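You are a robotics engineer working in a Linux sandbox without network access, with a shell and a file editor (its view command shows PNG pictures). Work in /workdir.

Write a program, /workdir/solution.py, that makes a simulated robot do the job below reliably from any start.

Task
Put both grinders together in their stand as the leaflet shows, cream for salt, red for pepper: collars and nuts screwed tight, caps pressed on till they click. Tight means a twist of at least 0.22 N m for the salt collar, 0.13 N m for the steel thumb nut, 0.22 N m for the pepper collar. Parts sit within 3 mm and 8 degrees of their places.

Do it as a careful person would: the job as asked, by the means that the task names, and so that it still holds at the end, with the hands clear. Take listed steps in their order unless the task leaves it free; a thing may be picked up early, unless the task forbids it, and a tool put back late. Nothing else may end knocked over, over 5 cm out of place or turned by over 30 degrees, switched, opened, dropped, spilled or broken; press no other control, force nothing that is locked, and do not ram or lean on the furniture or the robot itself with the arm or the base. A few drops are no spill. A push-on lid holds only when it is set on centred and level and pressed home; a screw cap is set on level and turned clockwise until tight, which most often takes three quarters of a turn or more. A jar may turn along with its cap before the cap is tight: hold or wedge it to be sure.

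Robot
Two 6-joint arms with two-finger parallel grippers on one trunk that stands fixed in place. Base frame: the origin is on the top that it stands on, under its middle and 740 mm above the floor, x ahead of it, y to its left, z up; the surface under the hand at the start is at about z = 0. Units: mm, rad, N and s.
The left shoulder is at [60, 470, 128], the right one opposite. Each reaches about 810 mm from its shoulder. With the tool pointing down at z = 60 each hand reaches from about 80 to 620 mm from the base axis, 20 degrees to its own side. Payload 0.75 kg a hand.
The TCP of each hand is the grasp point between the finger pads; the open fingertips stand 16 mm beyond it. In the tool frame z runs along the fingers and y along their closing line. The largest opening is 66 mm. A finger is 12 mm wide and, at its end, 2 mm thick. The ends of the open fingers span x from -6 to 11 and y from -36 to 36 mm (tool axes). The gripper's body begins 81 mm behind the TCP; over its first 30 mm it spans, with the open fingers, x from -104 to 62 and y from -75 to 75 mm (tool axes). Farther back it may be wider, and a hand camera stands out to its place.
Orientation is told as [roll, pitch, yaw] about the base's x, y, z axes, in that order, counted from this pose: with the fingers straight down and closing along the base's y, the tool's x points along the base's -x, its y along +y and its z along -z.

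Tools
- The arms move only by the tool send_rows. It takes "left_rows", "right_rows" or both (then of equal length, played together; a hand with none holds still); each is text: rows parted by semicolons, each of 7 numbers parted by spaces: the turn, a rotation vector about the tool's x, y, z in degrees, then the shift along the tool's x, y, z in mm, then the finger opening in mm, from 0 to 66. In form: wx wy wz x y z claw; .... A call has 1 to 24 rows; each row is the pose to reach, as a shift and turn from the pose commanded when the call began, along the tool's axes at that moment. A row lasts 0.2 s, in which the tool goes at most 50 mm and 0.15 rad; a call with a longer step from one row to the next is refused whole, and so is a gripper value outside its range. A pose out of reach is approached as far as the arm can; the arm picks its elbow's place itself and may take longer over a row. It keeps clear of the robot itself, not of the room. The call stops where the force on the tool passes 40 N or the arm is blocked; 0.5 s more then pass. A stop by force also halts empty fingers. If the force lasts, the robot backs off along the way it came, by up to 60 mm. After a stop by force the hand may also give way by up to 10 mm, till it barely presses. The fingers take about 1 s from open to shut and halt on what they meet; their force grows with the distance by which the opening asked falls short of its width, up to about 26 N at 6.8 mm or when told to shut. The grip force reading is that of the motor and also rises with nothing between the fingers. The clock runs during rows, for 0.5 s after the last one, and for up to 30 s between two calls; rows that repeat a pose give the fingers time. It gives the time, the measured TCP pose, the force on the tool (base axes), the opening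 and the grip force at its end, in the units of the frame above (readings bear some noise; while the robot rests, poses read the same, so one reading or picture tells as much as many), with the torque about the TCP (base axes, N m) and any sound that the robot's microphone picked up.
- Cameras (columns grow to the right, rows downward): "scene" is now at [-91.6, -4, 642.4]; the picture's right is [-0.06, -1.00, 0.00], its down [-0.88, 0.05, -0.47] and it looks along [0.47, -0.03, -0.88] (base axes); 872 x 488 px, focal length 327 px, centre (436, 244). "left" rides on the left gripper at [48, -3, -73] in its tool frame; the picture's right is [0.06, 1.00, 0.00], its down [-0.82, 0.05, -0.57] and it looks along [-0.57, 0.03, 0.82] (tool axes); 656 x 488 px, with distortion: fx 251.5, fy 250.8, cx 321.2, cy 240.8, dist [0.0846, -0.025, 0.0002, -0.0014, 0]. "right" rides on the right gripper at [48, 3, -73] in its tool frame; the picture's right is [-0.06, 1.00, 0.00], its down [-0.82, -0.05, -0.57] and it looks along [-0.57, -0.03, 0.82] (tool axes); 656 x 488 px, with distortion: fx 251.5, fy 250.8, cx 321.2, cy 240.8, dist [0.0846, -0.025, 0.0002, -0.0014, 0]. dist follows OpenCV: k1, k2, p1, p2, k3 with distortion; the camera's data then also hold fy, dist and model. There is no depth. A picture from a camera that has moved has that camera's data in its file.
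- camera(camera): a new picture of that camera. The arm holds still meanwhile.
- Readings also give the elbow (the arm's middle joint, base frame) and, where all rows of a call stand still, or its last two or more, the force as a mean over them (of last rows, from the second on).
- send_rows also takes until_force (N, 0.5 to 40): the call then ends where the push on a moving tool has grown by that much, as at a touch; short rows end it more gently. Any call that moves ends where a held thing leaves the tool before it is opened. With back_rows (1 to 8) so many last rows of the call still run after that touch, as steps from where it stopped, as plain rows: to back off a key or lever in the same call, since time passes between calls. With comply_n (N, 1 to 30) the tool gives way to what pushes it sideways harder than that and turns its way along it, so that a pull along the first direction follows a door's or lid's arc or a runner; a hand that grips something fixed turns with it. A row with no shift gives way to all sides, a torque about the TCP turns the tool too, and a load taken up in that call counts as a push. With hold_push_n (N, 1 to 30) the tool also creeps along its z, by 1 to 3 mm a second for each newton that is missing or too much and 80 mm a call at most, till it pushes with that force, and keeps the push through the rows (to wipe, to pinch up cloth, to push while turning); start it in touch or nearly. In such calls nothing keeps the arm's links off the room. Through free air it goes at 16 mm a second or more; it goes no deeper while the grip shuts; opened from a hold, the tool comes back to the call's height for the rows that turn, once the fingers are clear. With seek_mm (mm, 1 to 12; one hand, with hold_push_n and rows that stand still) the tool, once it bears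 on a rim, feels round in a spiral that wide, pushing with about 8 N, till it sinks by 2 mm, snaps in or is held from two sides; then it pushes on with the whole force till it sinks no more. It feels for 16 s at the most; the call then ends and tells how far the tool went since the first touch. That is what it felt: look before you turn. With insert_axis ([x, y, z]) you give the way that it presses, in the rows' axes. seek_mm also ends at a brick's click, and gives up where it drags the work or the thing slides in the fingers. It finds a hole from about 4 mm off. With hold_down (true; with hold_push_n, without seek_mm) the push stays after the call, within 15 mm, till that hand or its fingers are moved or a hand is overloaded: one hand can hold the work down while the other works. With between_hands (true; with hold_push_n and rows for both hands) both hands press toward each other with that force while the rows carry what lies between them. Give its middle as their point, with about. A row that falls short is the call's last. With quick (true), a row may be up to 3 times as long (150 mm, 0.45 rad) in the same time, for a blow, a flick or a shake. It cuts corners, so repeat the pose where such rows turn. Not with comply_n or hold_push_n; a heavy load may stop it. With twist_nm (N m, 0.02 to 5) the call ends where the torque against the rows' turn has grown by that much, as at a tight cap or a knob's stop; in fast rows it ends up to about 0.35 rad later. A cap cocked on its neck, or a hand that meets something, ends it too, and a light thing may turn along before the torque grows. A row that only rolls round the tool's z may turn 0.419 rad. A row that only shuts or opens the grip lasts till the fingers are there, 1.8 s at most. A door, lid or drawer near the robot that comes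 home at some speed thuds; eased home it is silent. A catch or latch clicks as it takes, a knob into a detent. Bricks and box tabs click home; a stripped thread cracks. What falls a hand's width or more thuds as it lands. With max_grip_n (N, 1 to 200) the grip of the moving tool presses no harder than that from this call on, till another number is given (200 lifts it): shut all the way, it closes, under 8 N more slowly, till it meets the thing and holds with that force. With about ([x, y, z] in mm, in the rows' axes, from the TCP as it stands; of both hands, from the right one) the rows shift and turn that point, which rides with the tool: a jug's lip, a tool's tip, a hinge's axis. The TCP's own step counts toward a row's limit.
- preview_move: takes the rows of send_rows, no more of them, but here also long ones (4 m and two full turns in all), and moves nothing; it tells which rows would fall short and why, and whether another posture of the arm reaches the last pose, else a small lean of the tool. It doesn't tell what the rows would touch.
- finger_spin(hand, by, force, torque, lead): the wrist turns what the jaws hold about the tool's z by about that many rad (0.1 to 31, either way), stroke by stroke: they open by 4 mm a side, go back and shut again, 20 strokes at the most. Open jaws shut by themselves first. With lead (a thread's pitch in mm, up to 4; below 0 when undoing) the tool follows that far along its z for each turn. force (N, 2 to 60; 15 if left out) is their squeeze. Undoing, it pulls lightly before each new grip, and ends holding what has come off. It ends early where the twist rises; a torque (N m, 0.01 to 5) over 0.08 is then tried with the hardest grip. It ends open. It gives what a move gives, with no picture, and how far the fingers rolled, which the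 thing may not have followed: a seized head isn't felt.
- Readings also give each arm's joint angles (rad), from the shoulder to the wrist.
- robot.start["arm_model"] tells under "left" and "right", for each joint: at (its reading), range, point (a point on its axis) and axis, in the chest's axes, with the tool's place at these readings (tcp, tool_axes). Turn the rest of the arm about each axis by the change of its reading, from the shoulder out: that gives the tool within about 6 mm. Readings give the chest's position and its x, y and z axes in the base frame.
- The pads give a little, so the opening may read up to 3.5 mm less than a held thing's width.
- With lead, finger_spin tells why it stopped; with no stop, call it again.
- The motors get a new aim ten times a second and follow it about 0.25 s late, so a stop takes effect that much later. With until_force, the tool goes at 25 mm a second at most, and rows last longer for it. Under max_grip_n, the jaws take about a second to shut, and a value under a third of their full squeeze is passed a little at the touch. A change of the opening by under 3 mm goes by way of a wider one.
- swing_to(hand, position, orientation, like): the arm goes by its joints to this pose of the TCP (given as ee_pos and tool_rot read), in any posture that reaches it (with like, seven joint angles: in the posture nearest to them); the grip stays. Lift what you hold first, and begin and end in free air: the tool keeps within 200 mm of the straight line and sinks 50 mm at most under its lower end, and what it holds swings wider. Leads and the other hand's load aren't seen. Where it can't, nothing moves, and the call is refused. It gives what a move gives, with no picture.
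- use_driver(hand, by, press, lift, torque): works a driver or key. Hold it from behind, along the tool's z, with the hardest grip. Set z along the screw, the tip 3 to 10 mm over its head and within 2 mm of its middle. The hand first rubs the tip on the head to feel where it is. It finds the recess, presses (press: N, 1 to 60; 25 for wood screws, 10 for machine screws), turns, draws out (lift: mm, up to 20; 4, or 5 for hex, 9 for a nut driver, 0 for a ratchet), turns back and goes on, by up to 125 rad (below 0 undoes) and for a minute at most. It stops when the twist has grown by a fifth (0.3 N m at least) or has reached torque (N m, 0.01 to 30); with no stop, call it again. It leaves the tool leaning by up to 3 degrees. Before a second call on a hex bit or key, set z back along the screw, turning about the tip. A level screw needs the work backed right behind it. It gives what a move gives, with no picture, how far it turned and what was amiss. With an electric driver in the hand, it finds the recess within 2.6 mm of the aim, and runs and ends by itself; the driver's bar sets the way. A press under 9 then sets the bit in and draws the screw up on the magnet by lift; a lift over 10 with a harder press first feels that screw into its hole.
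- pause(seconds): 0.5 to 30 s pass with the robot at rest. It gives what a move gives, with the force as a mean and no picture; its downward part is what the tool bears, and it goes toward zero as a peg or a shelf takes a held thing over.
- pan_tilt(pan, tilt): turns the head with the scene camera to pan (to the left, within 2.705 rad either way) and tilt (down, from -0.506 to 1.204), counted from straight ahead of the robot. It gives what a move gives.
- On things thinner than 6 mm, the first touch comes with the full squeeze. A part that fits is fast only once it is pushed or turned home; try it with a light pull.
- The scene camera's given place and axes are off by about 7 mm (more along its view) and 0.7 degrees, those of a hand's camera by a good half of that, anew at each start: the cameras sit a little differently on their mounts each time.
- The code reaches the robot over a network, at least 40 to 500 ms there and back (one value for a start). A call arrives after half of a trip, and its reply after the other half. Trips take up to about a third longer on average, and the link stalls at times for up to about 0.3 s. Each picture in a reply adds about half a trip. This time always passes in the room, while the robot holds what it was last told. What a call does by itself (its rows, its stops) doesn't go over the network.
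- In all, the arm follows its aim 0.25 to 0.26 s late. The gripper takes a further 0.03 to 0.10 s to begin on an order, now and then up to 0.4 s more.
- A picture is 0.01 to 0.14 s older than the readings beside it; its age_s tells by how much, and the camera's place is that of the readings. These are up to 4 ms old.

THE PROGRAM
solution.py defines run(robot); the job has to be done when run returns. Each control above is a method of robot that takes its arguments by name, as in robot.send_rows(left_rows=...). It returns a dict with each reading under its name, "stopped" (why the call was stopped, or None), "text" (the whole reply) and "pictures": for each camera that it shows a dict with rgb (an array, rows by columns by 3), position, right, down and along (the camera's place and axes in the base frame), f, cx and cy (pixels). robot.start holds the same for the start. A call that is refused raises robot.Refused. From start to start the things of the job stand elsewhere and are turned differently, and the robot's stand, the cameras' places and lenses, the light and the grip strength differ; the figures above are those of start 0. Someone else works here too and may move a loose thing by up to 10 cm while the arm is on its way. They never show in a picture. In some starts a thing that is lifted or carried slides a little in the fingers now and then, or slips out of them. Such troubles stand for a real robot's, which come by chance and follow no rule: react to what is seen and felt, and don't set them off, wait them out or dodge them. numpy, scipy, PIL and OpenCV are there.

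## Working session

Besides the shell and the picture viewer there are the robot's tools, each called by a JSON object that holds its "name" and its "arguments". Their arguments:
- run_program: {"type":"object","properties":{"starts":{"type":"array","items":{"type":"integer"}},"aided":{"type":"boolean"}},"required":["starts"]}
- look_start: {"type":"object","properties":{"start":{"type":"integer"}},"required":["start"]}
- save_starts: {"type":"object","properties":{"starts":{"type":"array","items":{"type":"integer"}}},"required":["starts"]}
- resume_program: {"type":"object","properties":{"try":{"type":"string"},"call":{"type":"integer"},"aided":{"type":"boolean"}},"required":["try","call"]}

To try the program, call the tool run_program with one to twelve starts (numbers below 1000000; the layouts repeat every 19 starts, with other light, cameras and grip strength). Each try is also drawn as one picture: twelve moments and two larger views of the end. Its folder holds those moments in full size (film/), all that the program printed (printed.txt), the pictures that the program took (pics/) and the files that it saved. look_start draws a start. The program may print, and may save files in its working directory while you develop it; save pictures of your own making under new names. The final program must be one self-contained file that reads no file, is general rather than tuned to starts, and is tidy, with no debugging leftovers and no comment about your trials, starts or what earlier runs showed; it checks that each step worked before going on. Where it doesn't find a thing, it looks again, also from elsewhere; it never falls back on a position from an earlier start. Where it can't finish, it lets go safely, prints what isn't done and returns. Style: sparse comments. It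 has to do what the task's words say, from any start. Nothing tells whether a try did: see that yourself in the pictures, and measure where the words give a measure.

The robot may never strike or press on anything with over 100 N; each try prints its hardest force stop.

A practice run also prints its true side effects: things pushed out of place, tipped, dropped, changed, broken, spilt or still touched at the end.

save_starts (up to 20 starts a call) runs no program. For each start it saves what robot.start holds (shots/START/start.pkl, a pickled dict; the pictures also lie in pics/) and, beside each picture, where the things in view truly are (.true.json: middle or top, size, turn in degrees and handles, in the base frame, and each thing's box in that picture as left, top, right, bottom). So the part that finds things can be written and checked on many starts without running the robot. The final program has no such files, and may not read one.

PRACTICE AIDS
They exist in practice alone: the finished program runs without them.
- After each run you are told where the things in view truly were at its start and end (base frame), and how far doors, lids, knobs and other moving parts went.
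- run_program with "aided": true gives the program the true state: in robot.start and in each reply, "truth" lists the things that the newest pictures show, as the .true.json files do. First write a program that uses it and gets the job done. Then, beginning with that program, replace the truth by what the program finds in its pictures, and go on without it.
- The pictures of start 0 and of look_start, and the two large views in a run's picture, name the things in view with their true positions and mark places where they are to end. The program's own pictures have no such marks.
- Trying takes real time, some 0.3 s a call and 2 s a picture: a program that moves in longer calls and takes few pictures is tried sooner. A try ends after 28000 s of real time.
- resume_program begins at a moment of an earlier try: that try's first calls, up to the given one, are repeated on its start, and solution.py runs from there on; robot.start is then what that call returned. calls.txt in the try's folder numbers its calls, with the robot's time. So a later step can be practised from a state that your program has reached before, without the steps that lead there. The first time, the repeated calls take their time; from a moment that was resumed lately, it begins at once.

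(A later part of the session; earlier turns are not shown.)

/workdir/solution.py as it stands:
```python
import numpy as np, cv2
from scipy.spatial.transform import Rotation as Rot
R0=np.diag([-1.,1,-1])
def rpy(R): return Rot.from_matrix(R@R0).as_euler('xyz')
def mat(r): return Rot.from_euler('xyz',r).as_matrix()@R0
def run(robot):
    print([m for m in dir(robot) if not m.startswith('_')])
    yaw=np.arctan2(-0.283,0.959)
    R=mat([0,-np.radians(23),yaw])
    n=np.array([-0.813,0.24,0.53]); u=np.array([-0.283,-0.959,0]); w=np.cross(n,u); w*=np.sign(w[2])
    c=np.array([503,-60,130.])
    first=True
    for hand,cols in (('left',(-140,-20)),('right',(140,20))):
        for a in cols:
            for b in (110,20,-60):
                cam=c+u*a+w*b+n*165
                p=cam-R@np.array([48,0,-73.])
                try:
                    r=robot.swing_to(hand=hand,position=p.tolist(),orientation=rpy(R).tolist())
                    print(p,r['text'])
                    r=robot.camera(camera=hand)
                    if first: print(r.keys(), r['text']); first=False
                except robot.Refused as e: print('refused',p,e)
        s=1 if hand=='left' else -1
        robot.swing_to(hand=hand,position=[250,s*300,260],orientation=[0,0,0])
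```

{"name": "run_program", "arguments": {"starts": [2]}}

```text
start 2: the program ran to its end; ended at 23 s after 22 calls; force stops 0; side effects: none; picture: runs/003_start2/film.png
truly, at the start (base frame, mm): grinder stand middle [195.0, -18.0, 15.0], turned -106.0 degrees; rock salt jar middle [250.0, 318.0, 43.0], turned -90.0 degrees; jar seal middle [155.0, 318.0, 13.0], turned -90.0 degrees; burr spring middle [65.0, 160.0, 9.0], turned -90.0 degrees; ring burr middle [140.0, 160.0, 11.0], turned -90.0 degrees; cone burr middle [102.0, 200.0, 11.0], turned -90.0 degrees; salt twist head middle [250.0, 162.0, 21.0], turned -90.0 degrees; nylon washer middle [65.0, 240.0, 13.0], turned -90.0 degrees; peppercorn jar middle [250.0, -353.0, 43.0], turned -90.0 degrees; jar seal middle [155.0, -353.0, 13.0], turned -90.0 degrees; burr spring middle [65.0, -194.0, 9.0], turned -90.0 degrees; ring burr middle [140.0, -195.0, 11.0], turned -90.0 degrees; cone burr middle [102.0, -235.0, 11.0], turned -90.0 degrees; pepper twist head middle [250.0, -197.0, 21.0], turned -90.0 degrees; nylon washer middle [65.0, -274.0, 13.0], turned -90.0 degrees; salt collar middle [250.0, 240.0, 34.0], turned -90.0 degrees
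truly, at the end (base frame, mm): grinder stand middle [195.0, -18.0, 15.0], turned -106.0 degrees; rock salt jar middle [250.0, 318.0, 43.0], turned -90.0 degrees; jar seal middle [155.0, 318.0, 13.0], turned -90.0 degrees; burr spring middle [65.0, 160.0, 9.0], turned -90.0 degrees; ring burr middle [140.0, 160.0, 11.0], turned -90.0 degrees; cone burr middle [102.0, 200.0, 11.0], turned -90.0 degrees; salt twist head middle [250.0, 162.0, 21.0], turned -90.0 degrees; nylon washer middle [65.0, 240.0, 13.0], turned -90.0 degrees; peppercorn jar middle [250.0, -353.0, 43.0], turned -90.0 degrees; jar seal middle [155.0, -353.0, 13.0], turned -90.0 degrees; burr spring middle [65.0, -194.0, 9.0], turned -90.0 degrees; ring burr middle [140.0, -195.0, 11.0], turned -90.0 degrees; cone burr middle [102.0, -235.0, 11.0], turned -90.0 degrees; pepper twist head middle [250.0, -197.0, 21.0], turned -90.0 degrees; nylon washer middle [65.0, -274.0, 13.0], turned -90.0 degrees; salt collar middle [250.0, 240.0, 34.0], turned -90.0 degrees
chest position: [-0.0, 0.1, 127.9]
chest axes: [[1.0, 0.0, 0.0], [0.0, 1.0, 0.0], [0.0, 0.0, 1.0]]
head pan, tilt: [-0.045, 1.031]
[ 368.47341347 -166.23921899  118.15301987] time: 15.5
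left_ee_pos: [251.6, 298.7, 255.0]
left_tool_rot: [0.014, 0.007, -0.003]
left_ft_force: [1.8, -1.4, -0.1]
left_torque: [-0.01, -0.08, 0.02]
left_grip_width: 66.0
left_grip_force: 0.1
left_joint angles: [0.735, -0.325, 0.0, 1.817, -0.005, 1.663, 0.73]
left_elbow: [31.2, 496.0, 430.9]
right_ee_pos: [367.0, -166.5, 108.2]
right_tool_rot: [-0.024, -0.388, -0.281]
right_ft_force: [1.8, 2.7, 0.1]
right_torque: [-0.01, 0.04, -0.02]
right_grip_width: 66.0
right_grip_force: 0.1
right_joint angles: [0.949, 0.232, 0.0, 1.724, -0.417, 1.112, 1.407]
right_elbow: [134.0, -366.9, 406.1]
chest position: [-0.0, 0.1, 127.9]
chest axes: [[1.0, 0.0, 0.0], [0.0, 1.0, 0.0], [0.0, 0.0, 1.0]]
head pan, tilt: [-0.045, 1.031]
refused [488.83931347 -76.65751899 262.24280987] it found no way there; nothing moved
[443.09501347 -63.15841899 185.95997987] time: 18.5
left_ee_pos: [251.0, 298.9, 255.0]
left_tool_rot: [0.014, 0.007, -0.003]
left_ft_force: [1.6, -0.2, 0.7]
left_torque: [-0.03, -0.05, 0.01]
left_grip_width: 66.0
left_grip_force: 0.1
left_joint angles: [0.735, -0.326, 0.0, 1.819, -0.005, 1.665, 0.73]
left_elbow: [31.1, 497.0, 431.0]
right_ee_pos: [440.7, -63.2, 177.2]
right_tool_rot: [-0.021, -0.392, -0.276]
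right_ft_force: [-2.6, -4.4, -1.0]
right_torque: [0.04, -0.05, -0.02]
right_grip_width: 66.0
right_grip_force: 0.0
right_joint angles: [0.949, 0.668, 0.0, 0.785, -0.375, 1.571, 1.206]
right_elbow: [194.9, -281.1, 327.0]
chest position: [-0.0, 0.1, 127.9]
chest axes: [[1.0, 0.0, 0.0], [0.0, 1.0, 0.0], [0.0, 0.0, 1.0]]
head pan, tilt: [-0.045, 1.031]
[402.43341347 -51.15921899 118.15301987] time: 20.5
left_ee_pos: [250.9, 299.0, 254.9]
left_tool_rot: [0.014, 0.007, -0.003]
left_ft_force: [1.0, -0.3, 0.2]
left_torque: [0.04, -0.04, 0.01]
left_grip_width: 66.0
left_grip_force: 0.0
left_joint angles: [0.735, -0.326, 0.0, 1.819, -0.005, 1.665, 0.73]
left_elbow: [31.1, 497.0, 431.0]
right_ee_pos: [400.3, -51.3, 97.7]
right_tool_rot: [-0.044, -0.38, -0.267]
right_ft_force: [3.7, 4.4, 0.0]
right_torque: [-0.04, 0.06, -0.04]
right_grip_width: 66.0
right_grip_force: 0.0
right_joint angles: [1.025, 0.639, 0.0, 1.1, -0.387, 1.354, 1.375]
right_elbow: [178.3, -275.9, 332.8]
chest position: [-0.0, 0.1, 127.9]
chest axes: [[1.0, 0.0, 0.0], [0.0, 1.0, 0.0], [0.0, 0.0, 1.0]]
head pan, tilt: [-0.045, 1.031]
```

```bash
cd /workdir; ls -R runs/003_start2; head -c 2500 runs/003_start2/printed.txt; cat runs/003_start2/calls.txt
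```

```text
runs/003_start2:
calls.txt
film
film.png
pics
printed.txt
solution.py

runs/003_start2/film:
00_0s.png
01_0s.png
02_5s.png
03_5s.png
04_5s.png
05_12s.png
06_12s.png
07_18s.png
08_18s.png
09_18s.png
10_23s.png
11_23s.png

runs/003_start2/pics:
000_left.json
000_left.png
000_right.json
000_right.png
000_scene.json
000_scene.png
003_left.json
003_left.png
005_left.json
005_left.png
010_left.json
010_left.png
014_right.json
014_right.png
016_right.json
016_right.png
018_right.json
018_right.png
022_right.json
022_right.png
024_right.json
024_right.png
['Refused', 'start']
refused [534.11931347  76.78248101 262.24280987] it found no way there; nothing moved
[488.37501347  90.28158101 185.95997987] time: 2.2
left_ee_pos: [483.6, 90.3, 175.9]
left_tool_rot: [0.014, -0.37, -0.298]
left_ft_force: [-2.0, 2.5, -0.3]
left_torque: [0.06, 0.07, -0.01]
left_grip_width: 66.0
left_grip_force: 0.0
left_joint angles: [0.796, 0.541, 0.0, 1.004, -0.194, 1.279, 0.525]
left_elbow: [203.9, 323.0, 353.8]
right_ee_pos: [298.1, -333.1, 290.0]
right_tool_rot: [-0.005, 0.012, 0.002]
right_ft_force: [-0.2, 0.2, -1.0]
right_torque: [-0.01, -0.04, -0.01]
right_grip_width: 66.0
right_grip_force: 0.0
right_joint angles: [0.522, -0.253, 0.0, 1.635, 0.002, 1.773, 0.518]
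right_elbow: [45.1, -479.2, 433.1]
chest position: [-0.0, 0.1, 127.9]
chest axes: [[1.0, -0.0001, 0.0], [0.0001, 1.0, 0.0], [0.0, 0.0, 1.0]]
head pan, tilt: [-0.045, 1.031]
dict_keys(['stopped', 'text', 'taken', 'pictures']) taken
[447.71341347 102.28078101 118.15301987] time: 4.3
left_ee_pos: [446.9, 103.0, 98.9]
left_tool_rot: [0.021, -0.363, -0.291]
left_ft_force: [2.5, -2.9, -0.3]
left_torque: [0.04, 0.09, 0.02]
left_grip_width: 66.0
left_grip_force: 0.0
left_joint angles: [0.834, 0.456, 0.0, 1.403, -0.243, 0.993, 0.649]
left_elbow: [185.0, 331.9, 371.0]
right_ee_pos: [298.1, -333.0, 290.0]
right_tool_rot: [-0.005, 0.012, 0.002]
right_ft_force: [0.4, -0.7, -1.3]
right_torque: [-0.02, -0.02, -0.01]
right_grip_width: 66.0
right_grip_force: 0.1
right_joint angles: [0.522, -0.253, 0.0, 1.635, 0.002, 1.773, 0.518]
right_elbow: [45.1, -479.2, 433.1]
chest position: [-0.0, 0.1, 127.9]
chest axes: [[1.0, 0.0, 0.0], [0.0, 1.0, 0.0], [0.0, 0.0, 1.0]]
head pan, tilt: [-0.045, 1.031]
refused [500.15931347 -38.29751899 262.24280987] it found no way there; nothing moved
refused [454.41501347 -24.79841899 185.95997987] it found no way there; nothing moved
[413.75341347 -12.79921899 118.15301987] time: 7.1
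left_ee_pos: [410.0, -11.1, 107.6]
left_tool_rot: [0.014, -0.38, -0.298]
left_ft_force: [-2.2, 4.0, -1.6]
left_torque: [-0.09, -0.01, -0.03]
left_grip_width: 66.0
left_grip_force: 0.0
left_joint angles: [1.028, 0.71, 0.0, 0.939, -0.278, 1.227, 0.792]
left_elbow: [184.0, 263.9, 316.9]
right_ee_pos: [298.1, -333.0, 290.1]
right_tool_rot: [-0.005, 0.012, 0.002]
right_ft_force: [0.0, 0.5, -0.2]
right_torque: [-0.03, -0.05, 0.0]
right_grip_width: 66.0
right_grip_force: 0.0
right_joint angles: [0.522, -0.253, 0.0, 1.634, 0.002, 1.773, 0.518]
right_elbow: [45.1, -479.2, 433.1]
chest po1 2.2 s swing_to
2 2.5 s camera
3 4.3 s swing_to
4 4.7 s camera
5 7.1 s swing_to
6 7.5 s camera
7 9.9 s swing_to
8 11.6 s swing_to
9 11.9 s camera
10 13.6 s swing_to
11 14.0 s camera
12 15.5 s swing_to
13 15.8 s camera
14 18.5 s swing_to
15 18.9 s camera
16 20.5 s swing_to
17 21.0 s camera
18 23.3 s swing_to
```

```bash
cd /workdir; python3 -c "
from PIL import Image
import glob
fs=[f for f in sorted(glob.glob('runs/003_start2/pics/*.png')) if '/000' not in f]
for k in range(2):
    W=Image.new('RGB',(984*2,732*2))
    for i,f in enumerate(fs[k*4:k*4+4]):
        W.paste(Image.open(f).rotate(180).resize((984,732),Image.LANCZOS),((i%2)*984,(i//2)*732))
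    W.save(f'pics/leaf{k}.png')
"
```

```text
(no output)
```

View /workdir/pics/leaf0.png

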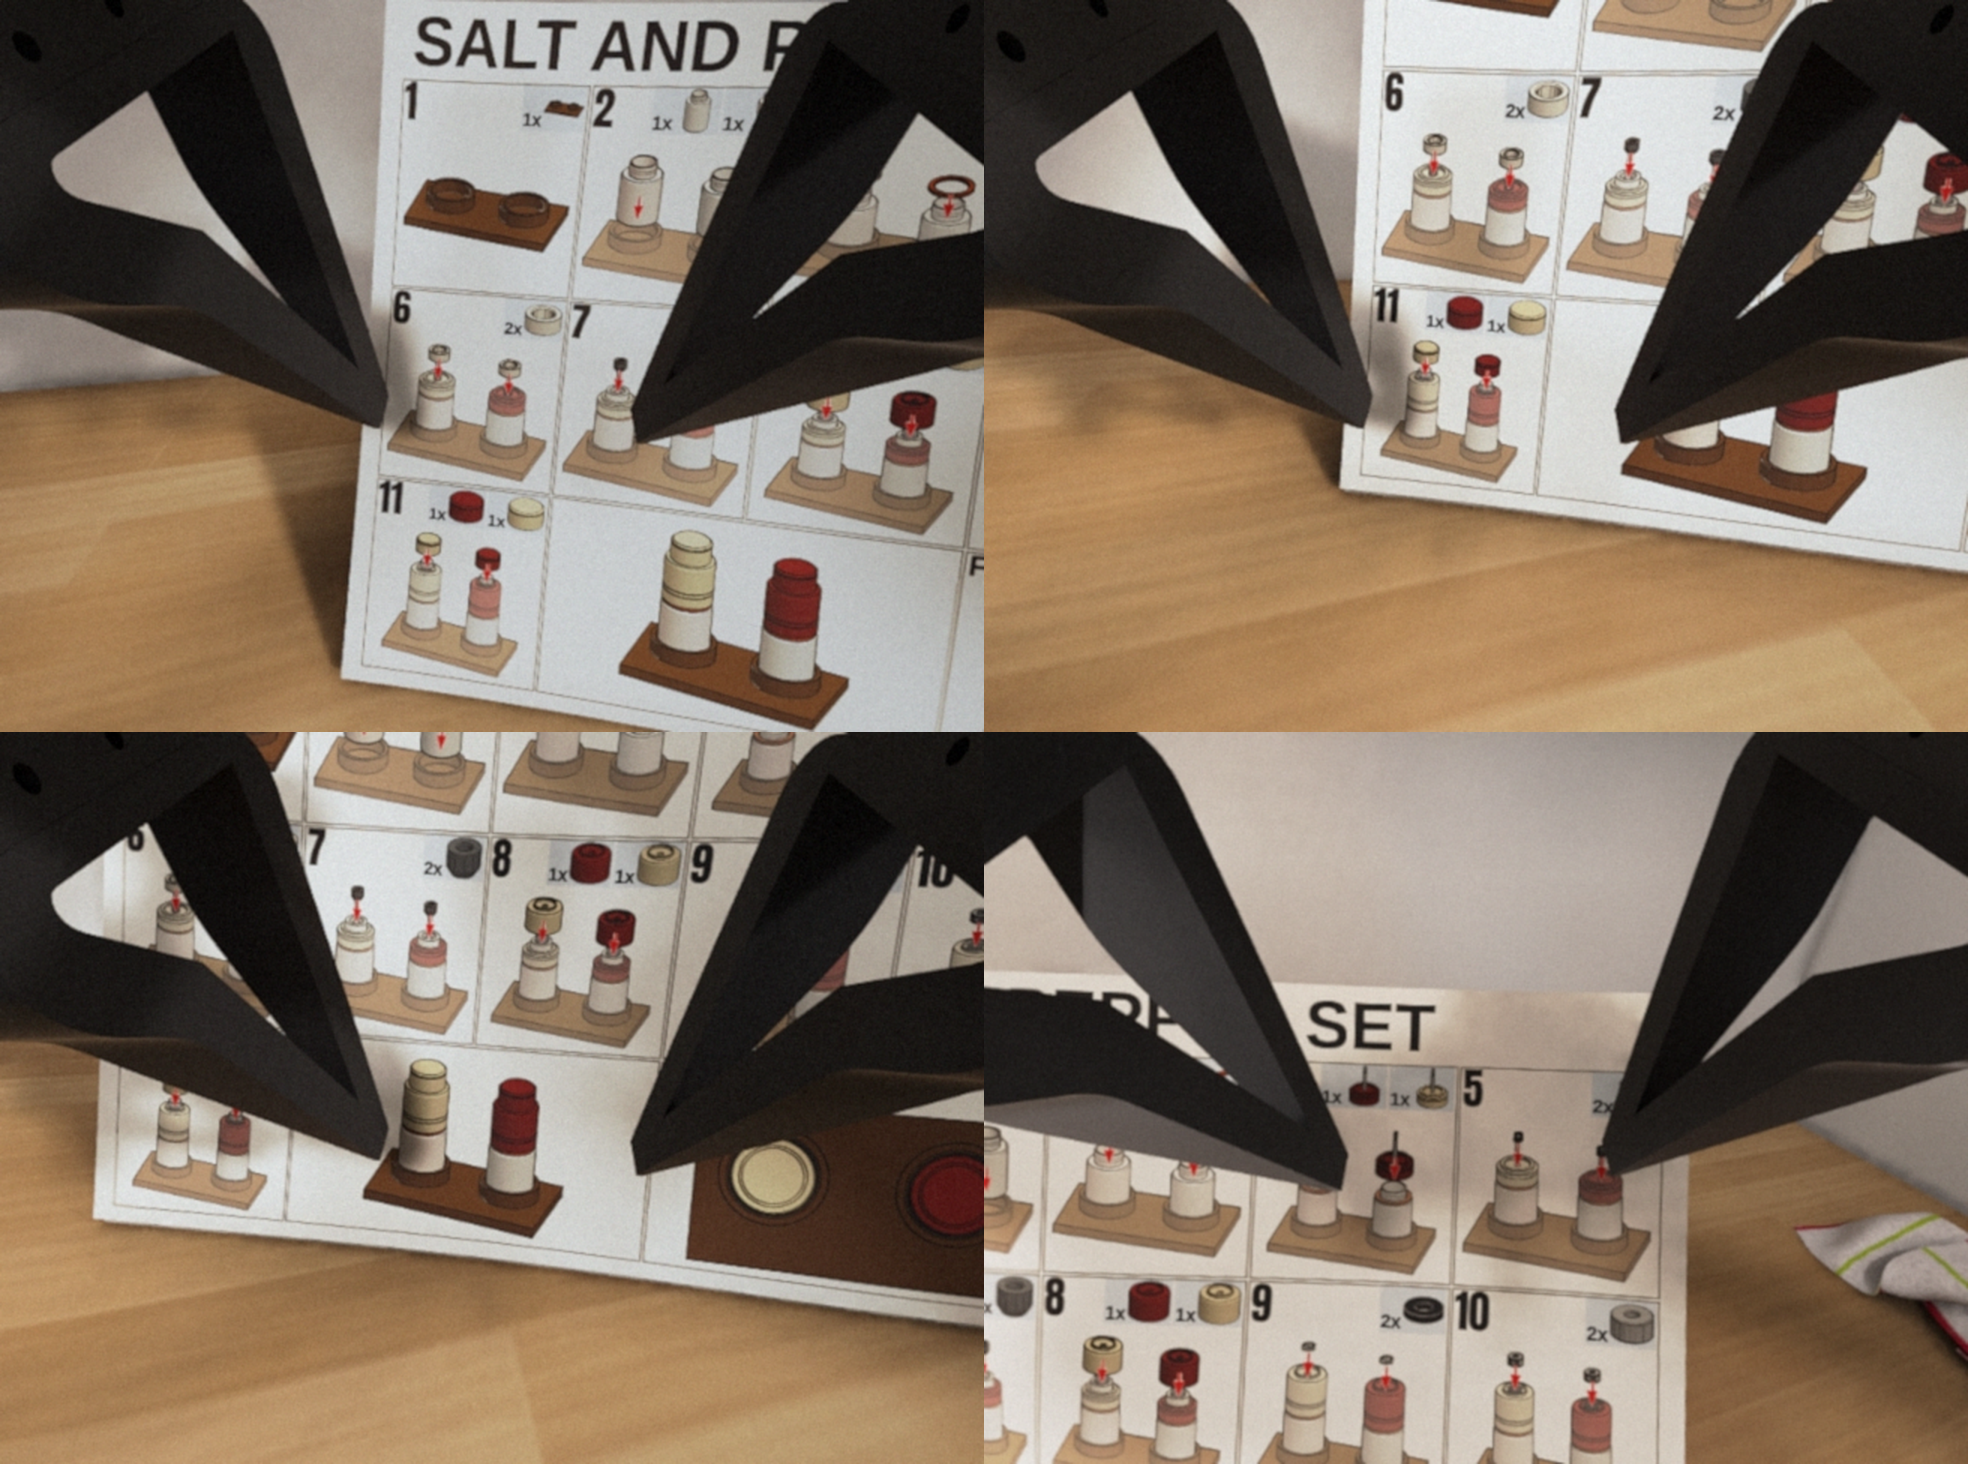

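View /workdir/pics/leaf1.png

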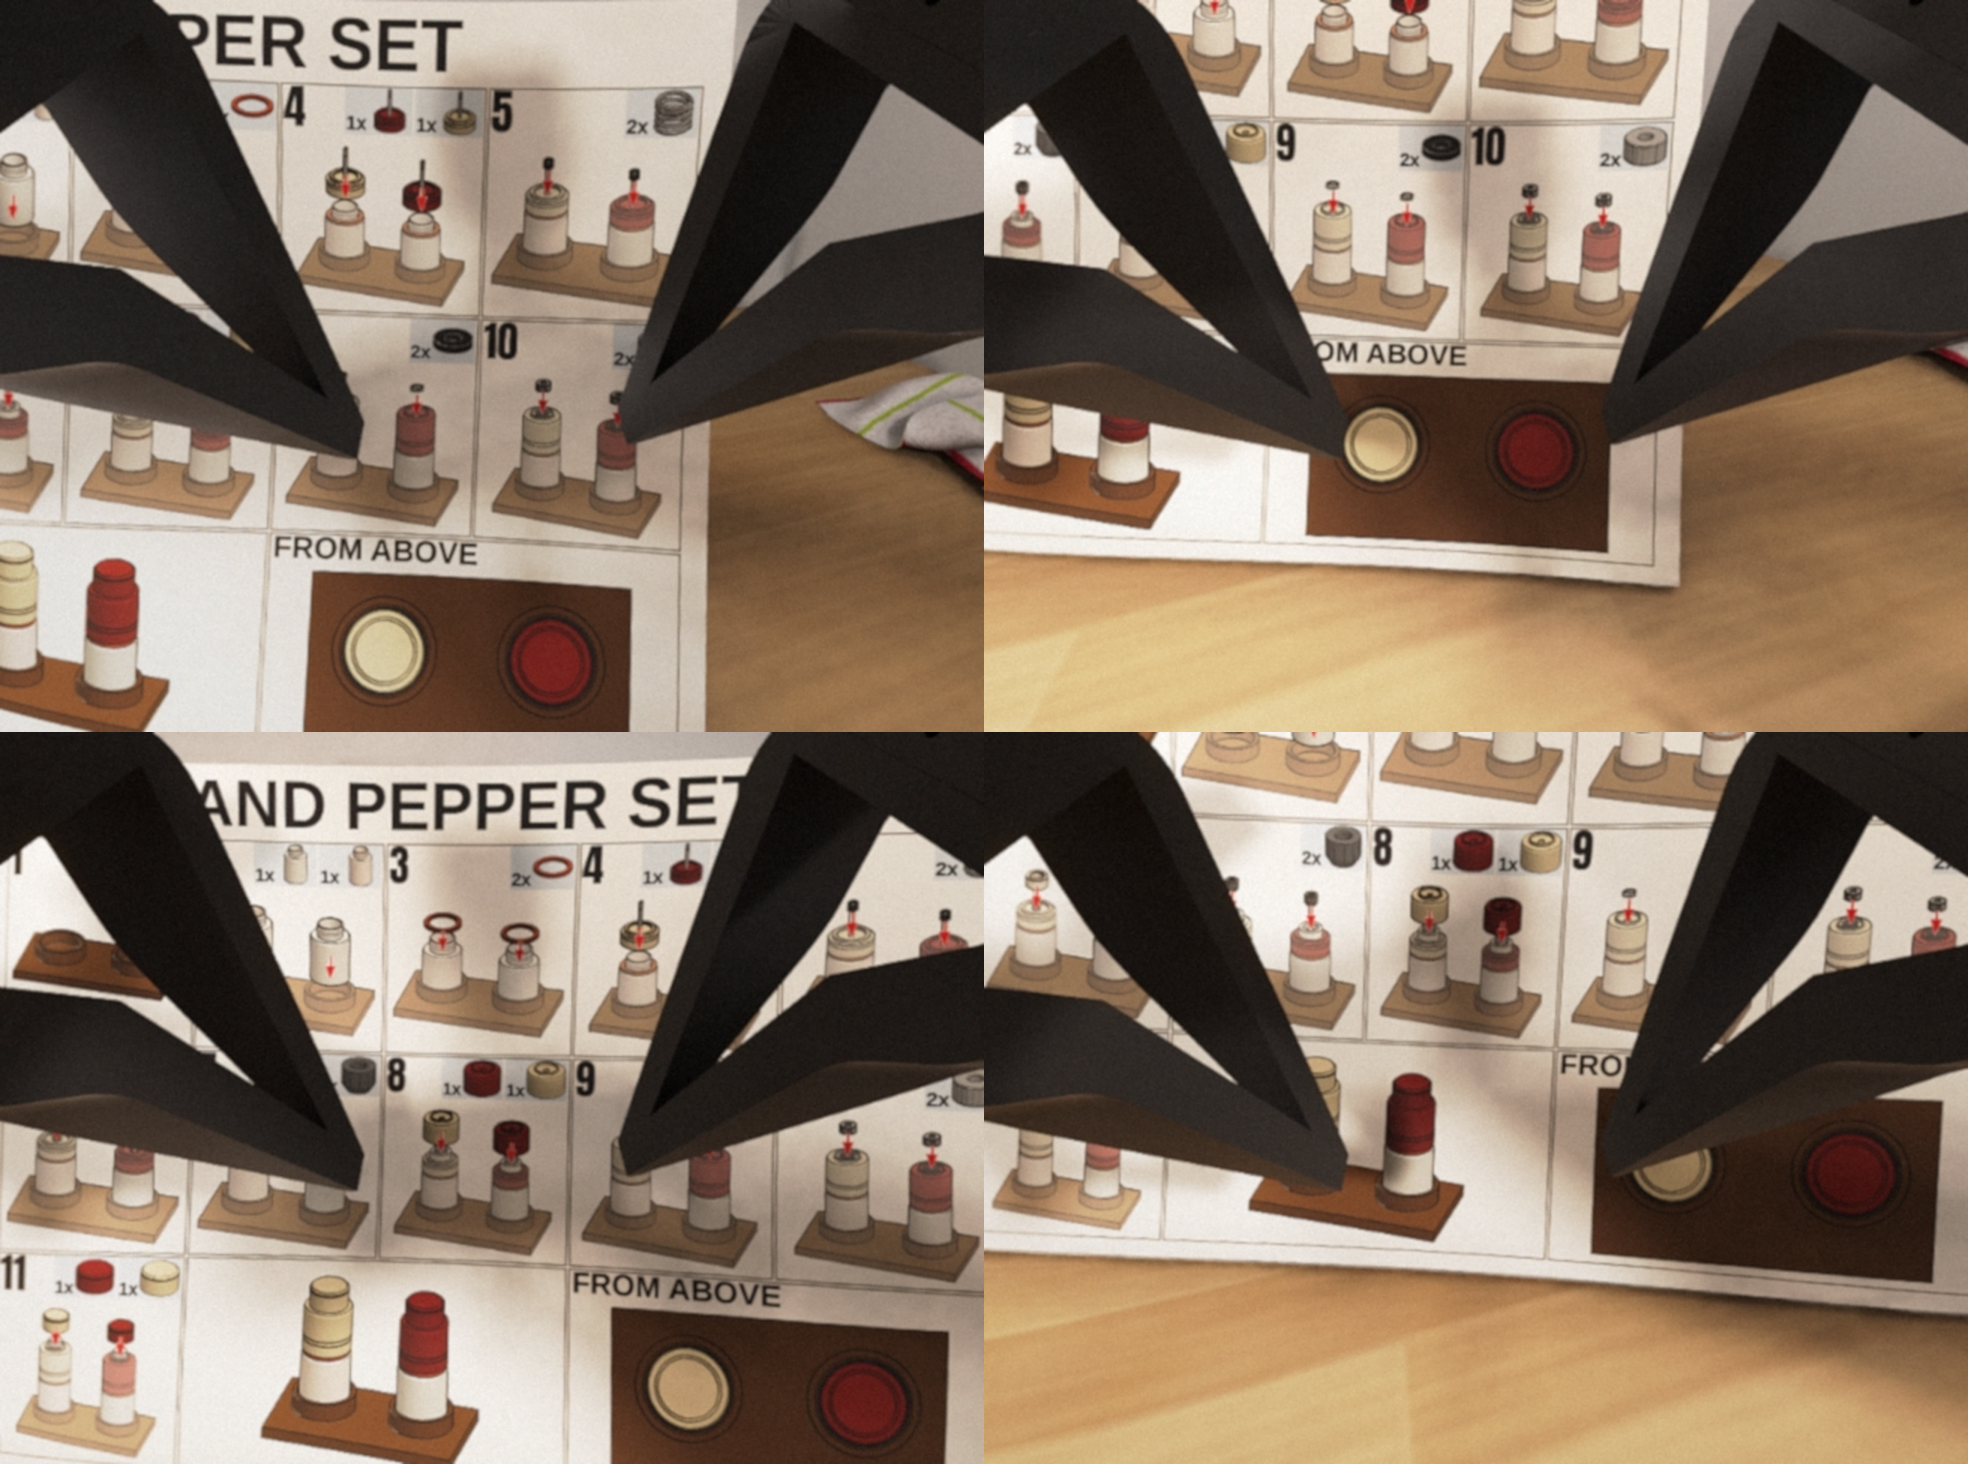

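```bash
mkdir -p /workdir/dev; cd /workdir; cat > dev/lib0.py <<'EOF'
import numpy as np, cv2, pickle, time
from scipy.spatial.transform import Rotation as Rot
np.set_printoptions(precision=2,suppress=True,linewidth=160)
R0=np.diag([-1.,1,-1])
def rpy(R): return Rot.from_matrix(R@R0).as_euler('xyz')
def mat(r): return Rot.from_euler('xyz',r).as_matrix()@R0
LOG=[]
class Arm:
    def __init__(s,robot,name):
        s.robot=robot; s.name=name; s.take(robot.start); s.open=66.; s.cp=s.p.copy(); s.cR=s.R.copy()
    def take(s,r):
        n=s.name; s.r=r; s.p=np.array(r[n+'_ee_pos']); s.R=mat(r[n+'_tool_rot']); s.q=np.array(r[n+'_joint angles']); s.f=np.array(r[n+'_ft_force']); s.w=r[n+'_grip_width']
        return r
    def log(s,kind,r,**k):
        LOG.append(dict(kind=kind,hand=s.name,cp=s.cp.copy(),cR=s.cR.copy(),r={a:b for a,b in r.items() if a!='pictures'},**k))
    def rows(s,rows,**k):
        txt='; '.join(' '.join(f'{v:.3f}' for v in r) for r in rows)
        r=s.robot.send_rows(**{s.name+'_rows':txt},**k)
        s.cp=s.cp+s.cR@np.array(rows[-1][3:6]); s.cR=s.cR@Rot.from_rotvec(np.radians(rows[-1][:3])).as_matrix()
        s.take(r); s.log('rows',r,rows=rows,opts=k)
        if r['stopped']: print('STOP',r['stopped'])
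        return r
    def cmd(s,p,R,step=40,hold=0,**k):
        while True:
            d=s.cR.T@(np.array(p)-s.cp); w=Rot.from_matrix(s.cR.T@R).as_rotvec()
            n=int(max(1,np.ceil(np.linalg.norm(d)/step),np.ceil(np.linalg.norm(w)/0.14)))
            rows=[list(np.degrees(w)*i/n)+list(d*i/n)+[s.open] for i in range(1,min(n,24-hold)+1)]
            r=s.rows(rows+rows[-1:]*hold,**k)
            if n<=24-hold or r['stopped']: return r
    def goto(s,p,R,it=1,**k):
        r=s.cmd(s.cp+np.array(p)-s.p,R@s.R.T@s.cR,**k)
        for i in range(it): r=s.cmd(s.cp+np.array(p)-s.p,R@s.R.T@s.cR)
        return r
    def swing(s,p,R,**k):
        r=s.robot.swing_to(hand=s.name,position=list(map(float,p)),orientation=rpy(R).tolist(),**k); s.cp=np.array(p,float); s.cR=R; s.take(r); s.log('swing',r); return r
    def pic(s,tag='',cam=None):
        r=s.robot.camera(camera=cam or s.name); p=r['pictures'][cam or s.name]
        LOG.append(dict(kind='pic',tag=tag,hand=s.name,cam=cam or s.name,pic=p,p=s.p.copy(),R=s.R.copy(),q=s.q.copy(),w=s.w,truth=r.get('truth')))
        return p
def save(): pickle.dump(LOG,open('log.pkl','wb'))
EOF
cat > dev/e1.py <<'EOF'
def run(robot):
    L,Rr=Arm(robot,'left'),Arm(robot,'right')
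    try:
        print(robot.start.get('truth'))
        L.swing([250,240,230],mat([0,0,0]))
        Rr.swing([250,-280,230],mat([0,0,0]))
        r=L.cmd([250,240,200],mat([0,0,0])); print(r.keys(), r['text'], list(r['pictures']))
        # reach
        for tgt in ([65,-358,25],[65,-280,25],[155,-358,25],[43,-355,25]):
          for yaw in (0,45,90,135,-45,-90):
            R=mat([0,0,np.radians(yaw)])
            d=Rr.cR.T@(np.array(tgt)-Rr.cp); w=np.degrees(Rot.from_matrix(Rr.cR.T@R).as_rotvec())
            r=robot.preview_move(right_rows=' '.join(f'{v:.2f}' for v in list(w)+list(d)+[40]))
            print(tgt,yaw,r['text'])
        # friction
        L.swing([180,30,220],mat([0,0,-1.2]))
        for ax in range(3):
            for sgn,n in ((1,8),(-1,16),(1,8)):
                for i in range(n):
                    d=np.zeros(3); d[ax]=sgn*2.
                    L.cmd(L.cp+d,L.cR)
                    print(ax,L.cp,L.p,L.p-L.cp,np.degrees(rpy(L.R)),L.f)
        yaw=-0.6
        for nm,x,y,z in (('jar',250,318,125),('collar',250,240,105),('head',250,162,85),('ring',140,160,55),('cap',165,240,60),('seal',155,318,55),('cone',102,200,50),('spring',65,160,50),('washer',65,240,50)):
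            R=mat([0,0,yaw])
            L.goto([L.p[0],L.p[1],150],L.R,it=0)
            L.goto([x,y,150],R,it=0)
            L.goto([x,y,z],R)
            L.pic(nm); print(nm,L.p,L.q)
        L.goto([L.p[0],L.p[1],150],L.R,it=0)
        L.goto([180,30,150],mat([0,0,-1.2])); L.pic('stand')
        L.goto([200,20,80],mat([0,0,-1.2])); L.pic('stand')
        print(LOG[-1]['truth'])
    finally: save()
EOF
cat dev/lib0.py dev/e1.py > solution.py
```

```text
(no output)
```

{"name": "run_program", "arguments": {"starts": [9], "aided": true}}

```text
start 9: the program ran to its end; ended at 212 s after 176 calls; force stops 0; side effects: none; picture: runs/004_start9/film.png
truly, at the start (base frame, mm): grinder stand middle [200.0, -4.0, 15.0], turned -91.0 degrees; rock salt jar middle [250.0, 318.0, 43.0], turned -90.0 degrees; jar seal middle [155.0, 318.0, 13.0], turned -90.0 degrees; burr spring middle [65.0, 160.0, 9.0], turned -90.0 degrees; ring burr middle [140.0, 160.0, 11.0], turned -90.0 degrees; cone burr middle [102.0, 200.0, 11.0], turned -90.0 degrees; salt twist head middle [250.0, 162.0, 21.0], turned -90.0 degrees; nylon washer middle [65.0, 240.0, 13.0], turned -90.0 degrees; peppercorn jar middle [250.0, -358.0, 43.0], turned -90.0 degrees; jar seal middle [155.0, -358.0, 13.0], turned -90.0 degrees; burr spring middle [65.0, -200.0, 9.0], turned -90.0 degrees; ring burr middle [140.0, -200.0, 11.0], turned -90.0 degrees; cone burr middle [102.0, -240.0, 11.0], turned -90.0 degrees; pepper twist head middle [250.0, -202.0, 21.0], turned -90.0 degrees; nylon washer middle [65.0, -280.0, 13.0], turned -90.0 degrees; salt collar middle [250.0, 240.0, 34.0], turned -90.0 degrees
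truly, at the end (base frame, mm): grinder stand middle [200.0, -4.0, 15.0], turned -91.0 degrees; rock salt jar middle [250.0, 318.0, 43.0], turned -90.0 degrees; jar seal middle [155.0, 318.0, 13.0], turned -90.0 degrees; burr spring middle [65.0, 160.0, 9.0], turned -90.0 degrees; ring burr middle [140.0, 160.0, 11.0], turned -90.0 degrees; cone burr middle [102.0, 200.0, 11.0], turned -90.0 degrees; salt twist head middle [250.0, 162.0, 21.0], turned -90.0 degrees; nylon washer middle [65.0, 240.0, 13.0], turned -90.0 degrees; peppercorn jar middle [250.0, -358.0, 43.0], turned -90.0 degrees; jar seal middle [155.0, -358.0, 13.0], turned -90.0 degrees; burr spring middle [65.0, -200.0, 9.0], turned -90.0 degrees; ring burr middle [140.0, -200.0, 11.0], turned -90.0 degrees; cone burr middle [102.0, -240.0, 11.0], turned -90.0 degrees; pepper twist head middle [250.0, -202.0, 21.0], turned -90.0 degrees; nylon washer middle [65.0, -280.0, 13.0], turned -90.0 degrees; salt collar middle [250.0, 240.0, 34.0], turned -90.0 degrees
 -0.    0.95  0.55]
seal [155.  318.9  54.2] [ 1.   -0.42  0.    2.6   0.01  0.95  0.41]
cone [100.7 199.4  50. ] [ 1.42 -0.08  0.    2.31  0.    0.91  0.81]
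spring [ 64.7 159.9  49.8] [ 1.56  0.03  0.    2.17 -0.    0.94  0.96]
washer [ 64.5 241.6  48.8] [ 1.55 -0.21  0.    2.45  0.01  0.91  0.94]
[{'name': 'grinder stand', 'centre': [200.0, -4.0, 15.0], 'size': [200.0, 110.0, 30.0], 'yaw': -91.0, 'tilt': 0, 'foot_top_z': [0.0, 30.0]}, {'name': 'rock salt jar', 'centre': [250.0, 318.0, 43.0], 'size': [52.0, 52.0, 78.0], 'yaw': -90.0, 'tilt': 0, 'foot_top_z': [4.0, 82.0]}, {'name': 'jar seal', 'centre': [155.0, 318.0, 13.0], 'size': [47.0, 47.0, 4.0], 'yaw': -90.0, 'tilt': 0, 'foot_top_z': [11.0, 15.0]}, {'name': 'burr spring', 'centre': [65.0, 160.0, 9.0], 'size': [11.0, 11.0, 10.0], 'yaw': -90.0, 'tilt': 0, 'foot_top_z': [4.0, 14.0]}, {'name': 'ring burr', 'centre': [140.0, 160.0, 11.0], 'size': [29.0, 29.0, 13.0], 'yaw': -90.0, 'tilt': 0, 'foot_top_z': [4.0, 17.0]}, {'name': 'cone burr', 'centre': [102.0, 200.0, 11.0], 'size': [16.0, 16.0, 14.0], 'yaw': -90.0, 'tilt': 0, 'foot_top_z': [4.0, 18.0]}, {'name': 'salt twist head', 'centre': [250.0, 162.0, 21.0], 'size': [50.0, 51.0, 34.0], 'yaw': -90.0, 'tilt': 0, 'foot_top_z': [4.0, 39.0]}, {'name': 'nylon washer', 'centre': [65.0, 240.0, 13.0], 'size': [17.0, 17.0, 4.0], 'yaw': -90.0, 'tilt': 0, 'foot_top_z': [11.0, 15.0]}, {'name': 'peppercorn jar', 'centre': [250.0, -358.0, 43.0], 'size': [52.0, 52.0, 78.0], 'yaw': -90.0, 'tilt': 0, 'foot_top_z': [4.0, 82.0]}, {'name': 'jar seal', 'centre': [155.0, -358.0, 13.0], 'size': [47.0, 47.0, 4.0], 'yaw': -90.0, 'tilt': 0, 'foot_top_z': [11.0, 15.0]}, {'name': 'burr spring', 'centre': [65.0, -200.0, 9.0], 'size': [11.0, 11.0, 10.0], 'yaw': -90.0, 'tilt': 0, 'foot_top_z': [4.0, 14.0]}, {'name': 'ring burr', 'centre': [140.0, -200.0, 11.0], 'size': [29.0, 29.0, 13.0], 'yaw': -90.0, 'tilt': 0, 'foot_top_z': [4.0, 17.0]}, {'name': 'cone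 burr', 'centre': [102.0, -240.0, 11.0], 'size': [16.0, 16.0, 14.0], 'yaw': -90.0, 'tilt': 0, 'foot_top_z': [4.0, 18.0]}, {'name': 'pepper twist head', 'centre': [250.0, -202.0, 21.0], 'size': [50.0, 51.0, 34.0], 'yaw': -90.0, 'tilt': 0, 'foot_top_z': [4.0, 39.0]}, {'name': 'nylon washer', 'centre': [65.0, -280.0, 13.0], 'size': [17.0, 17.0, 4.0], 'yaw': -90.0, 'tilt': 0, 'foot_top_z': [11.0, 15.0]}, {'name': 'salt collar', 'centre': [250.0, 240.0, 34.0], 'size': [51.0, 51.0, 61.0], 'yaw': -90.0, 'tilt': 0, 'foot_top_z': [4.0, 65.0]}]
```

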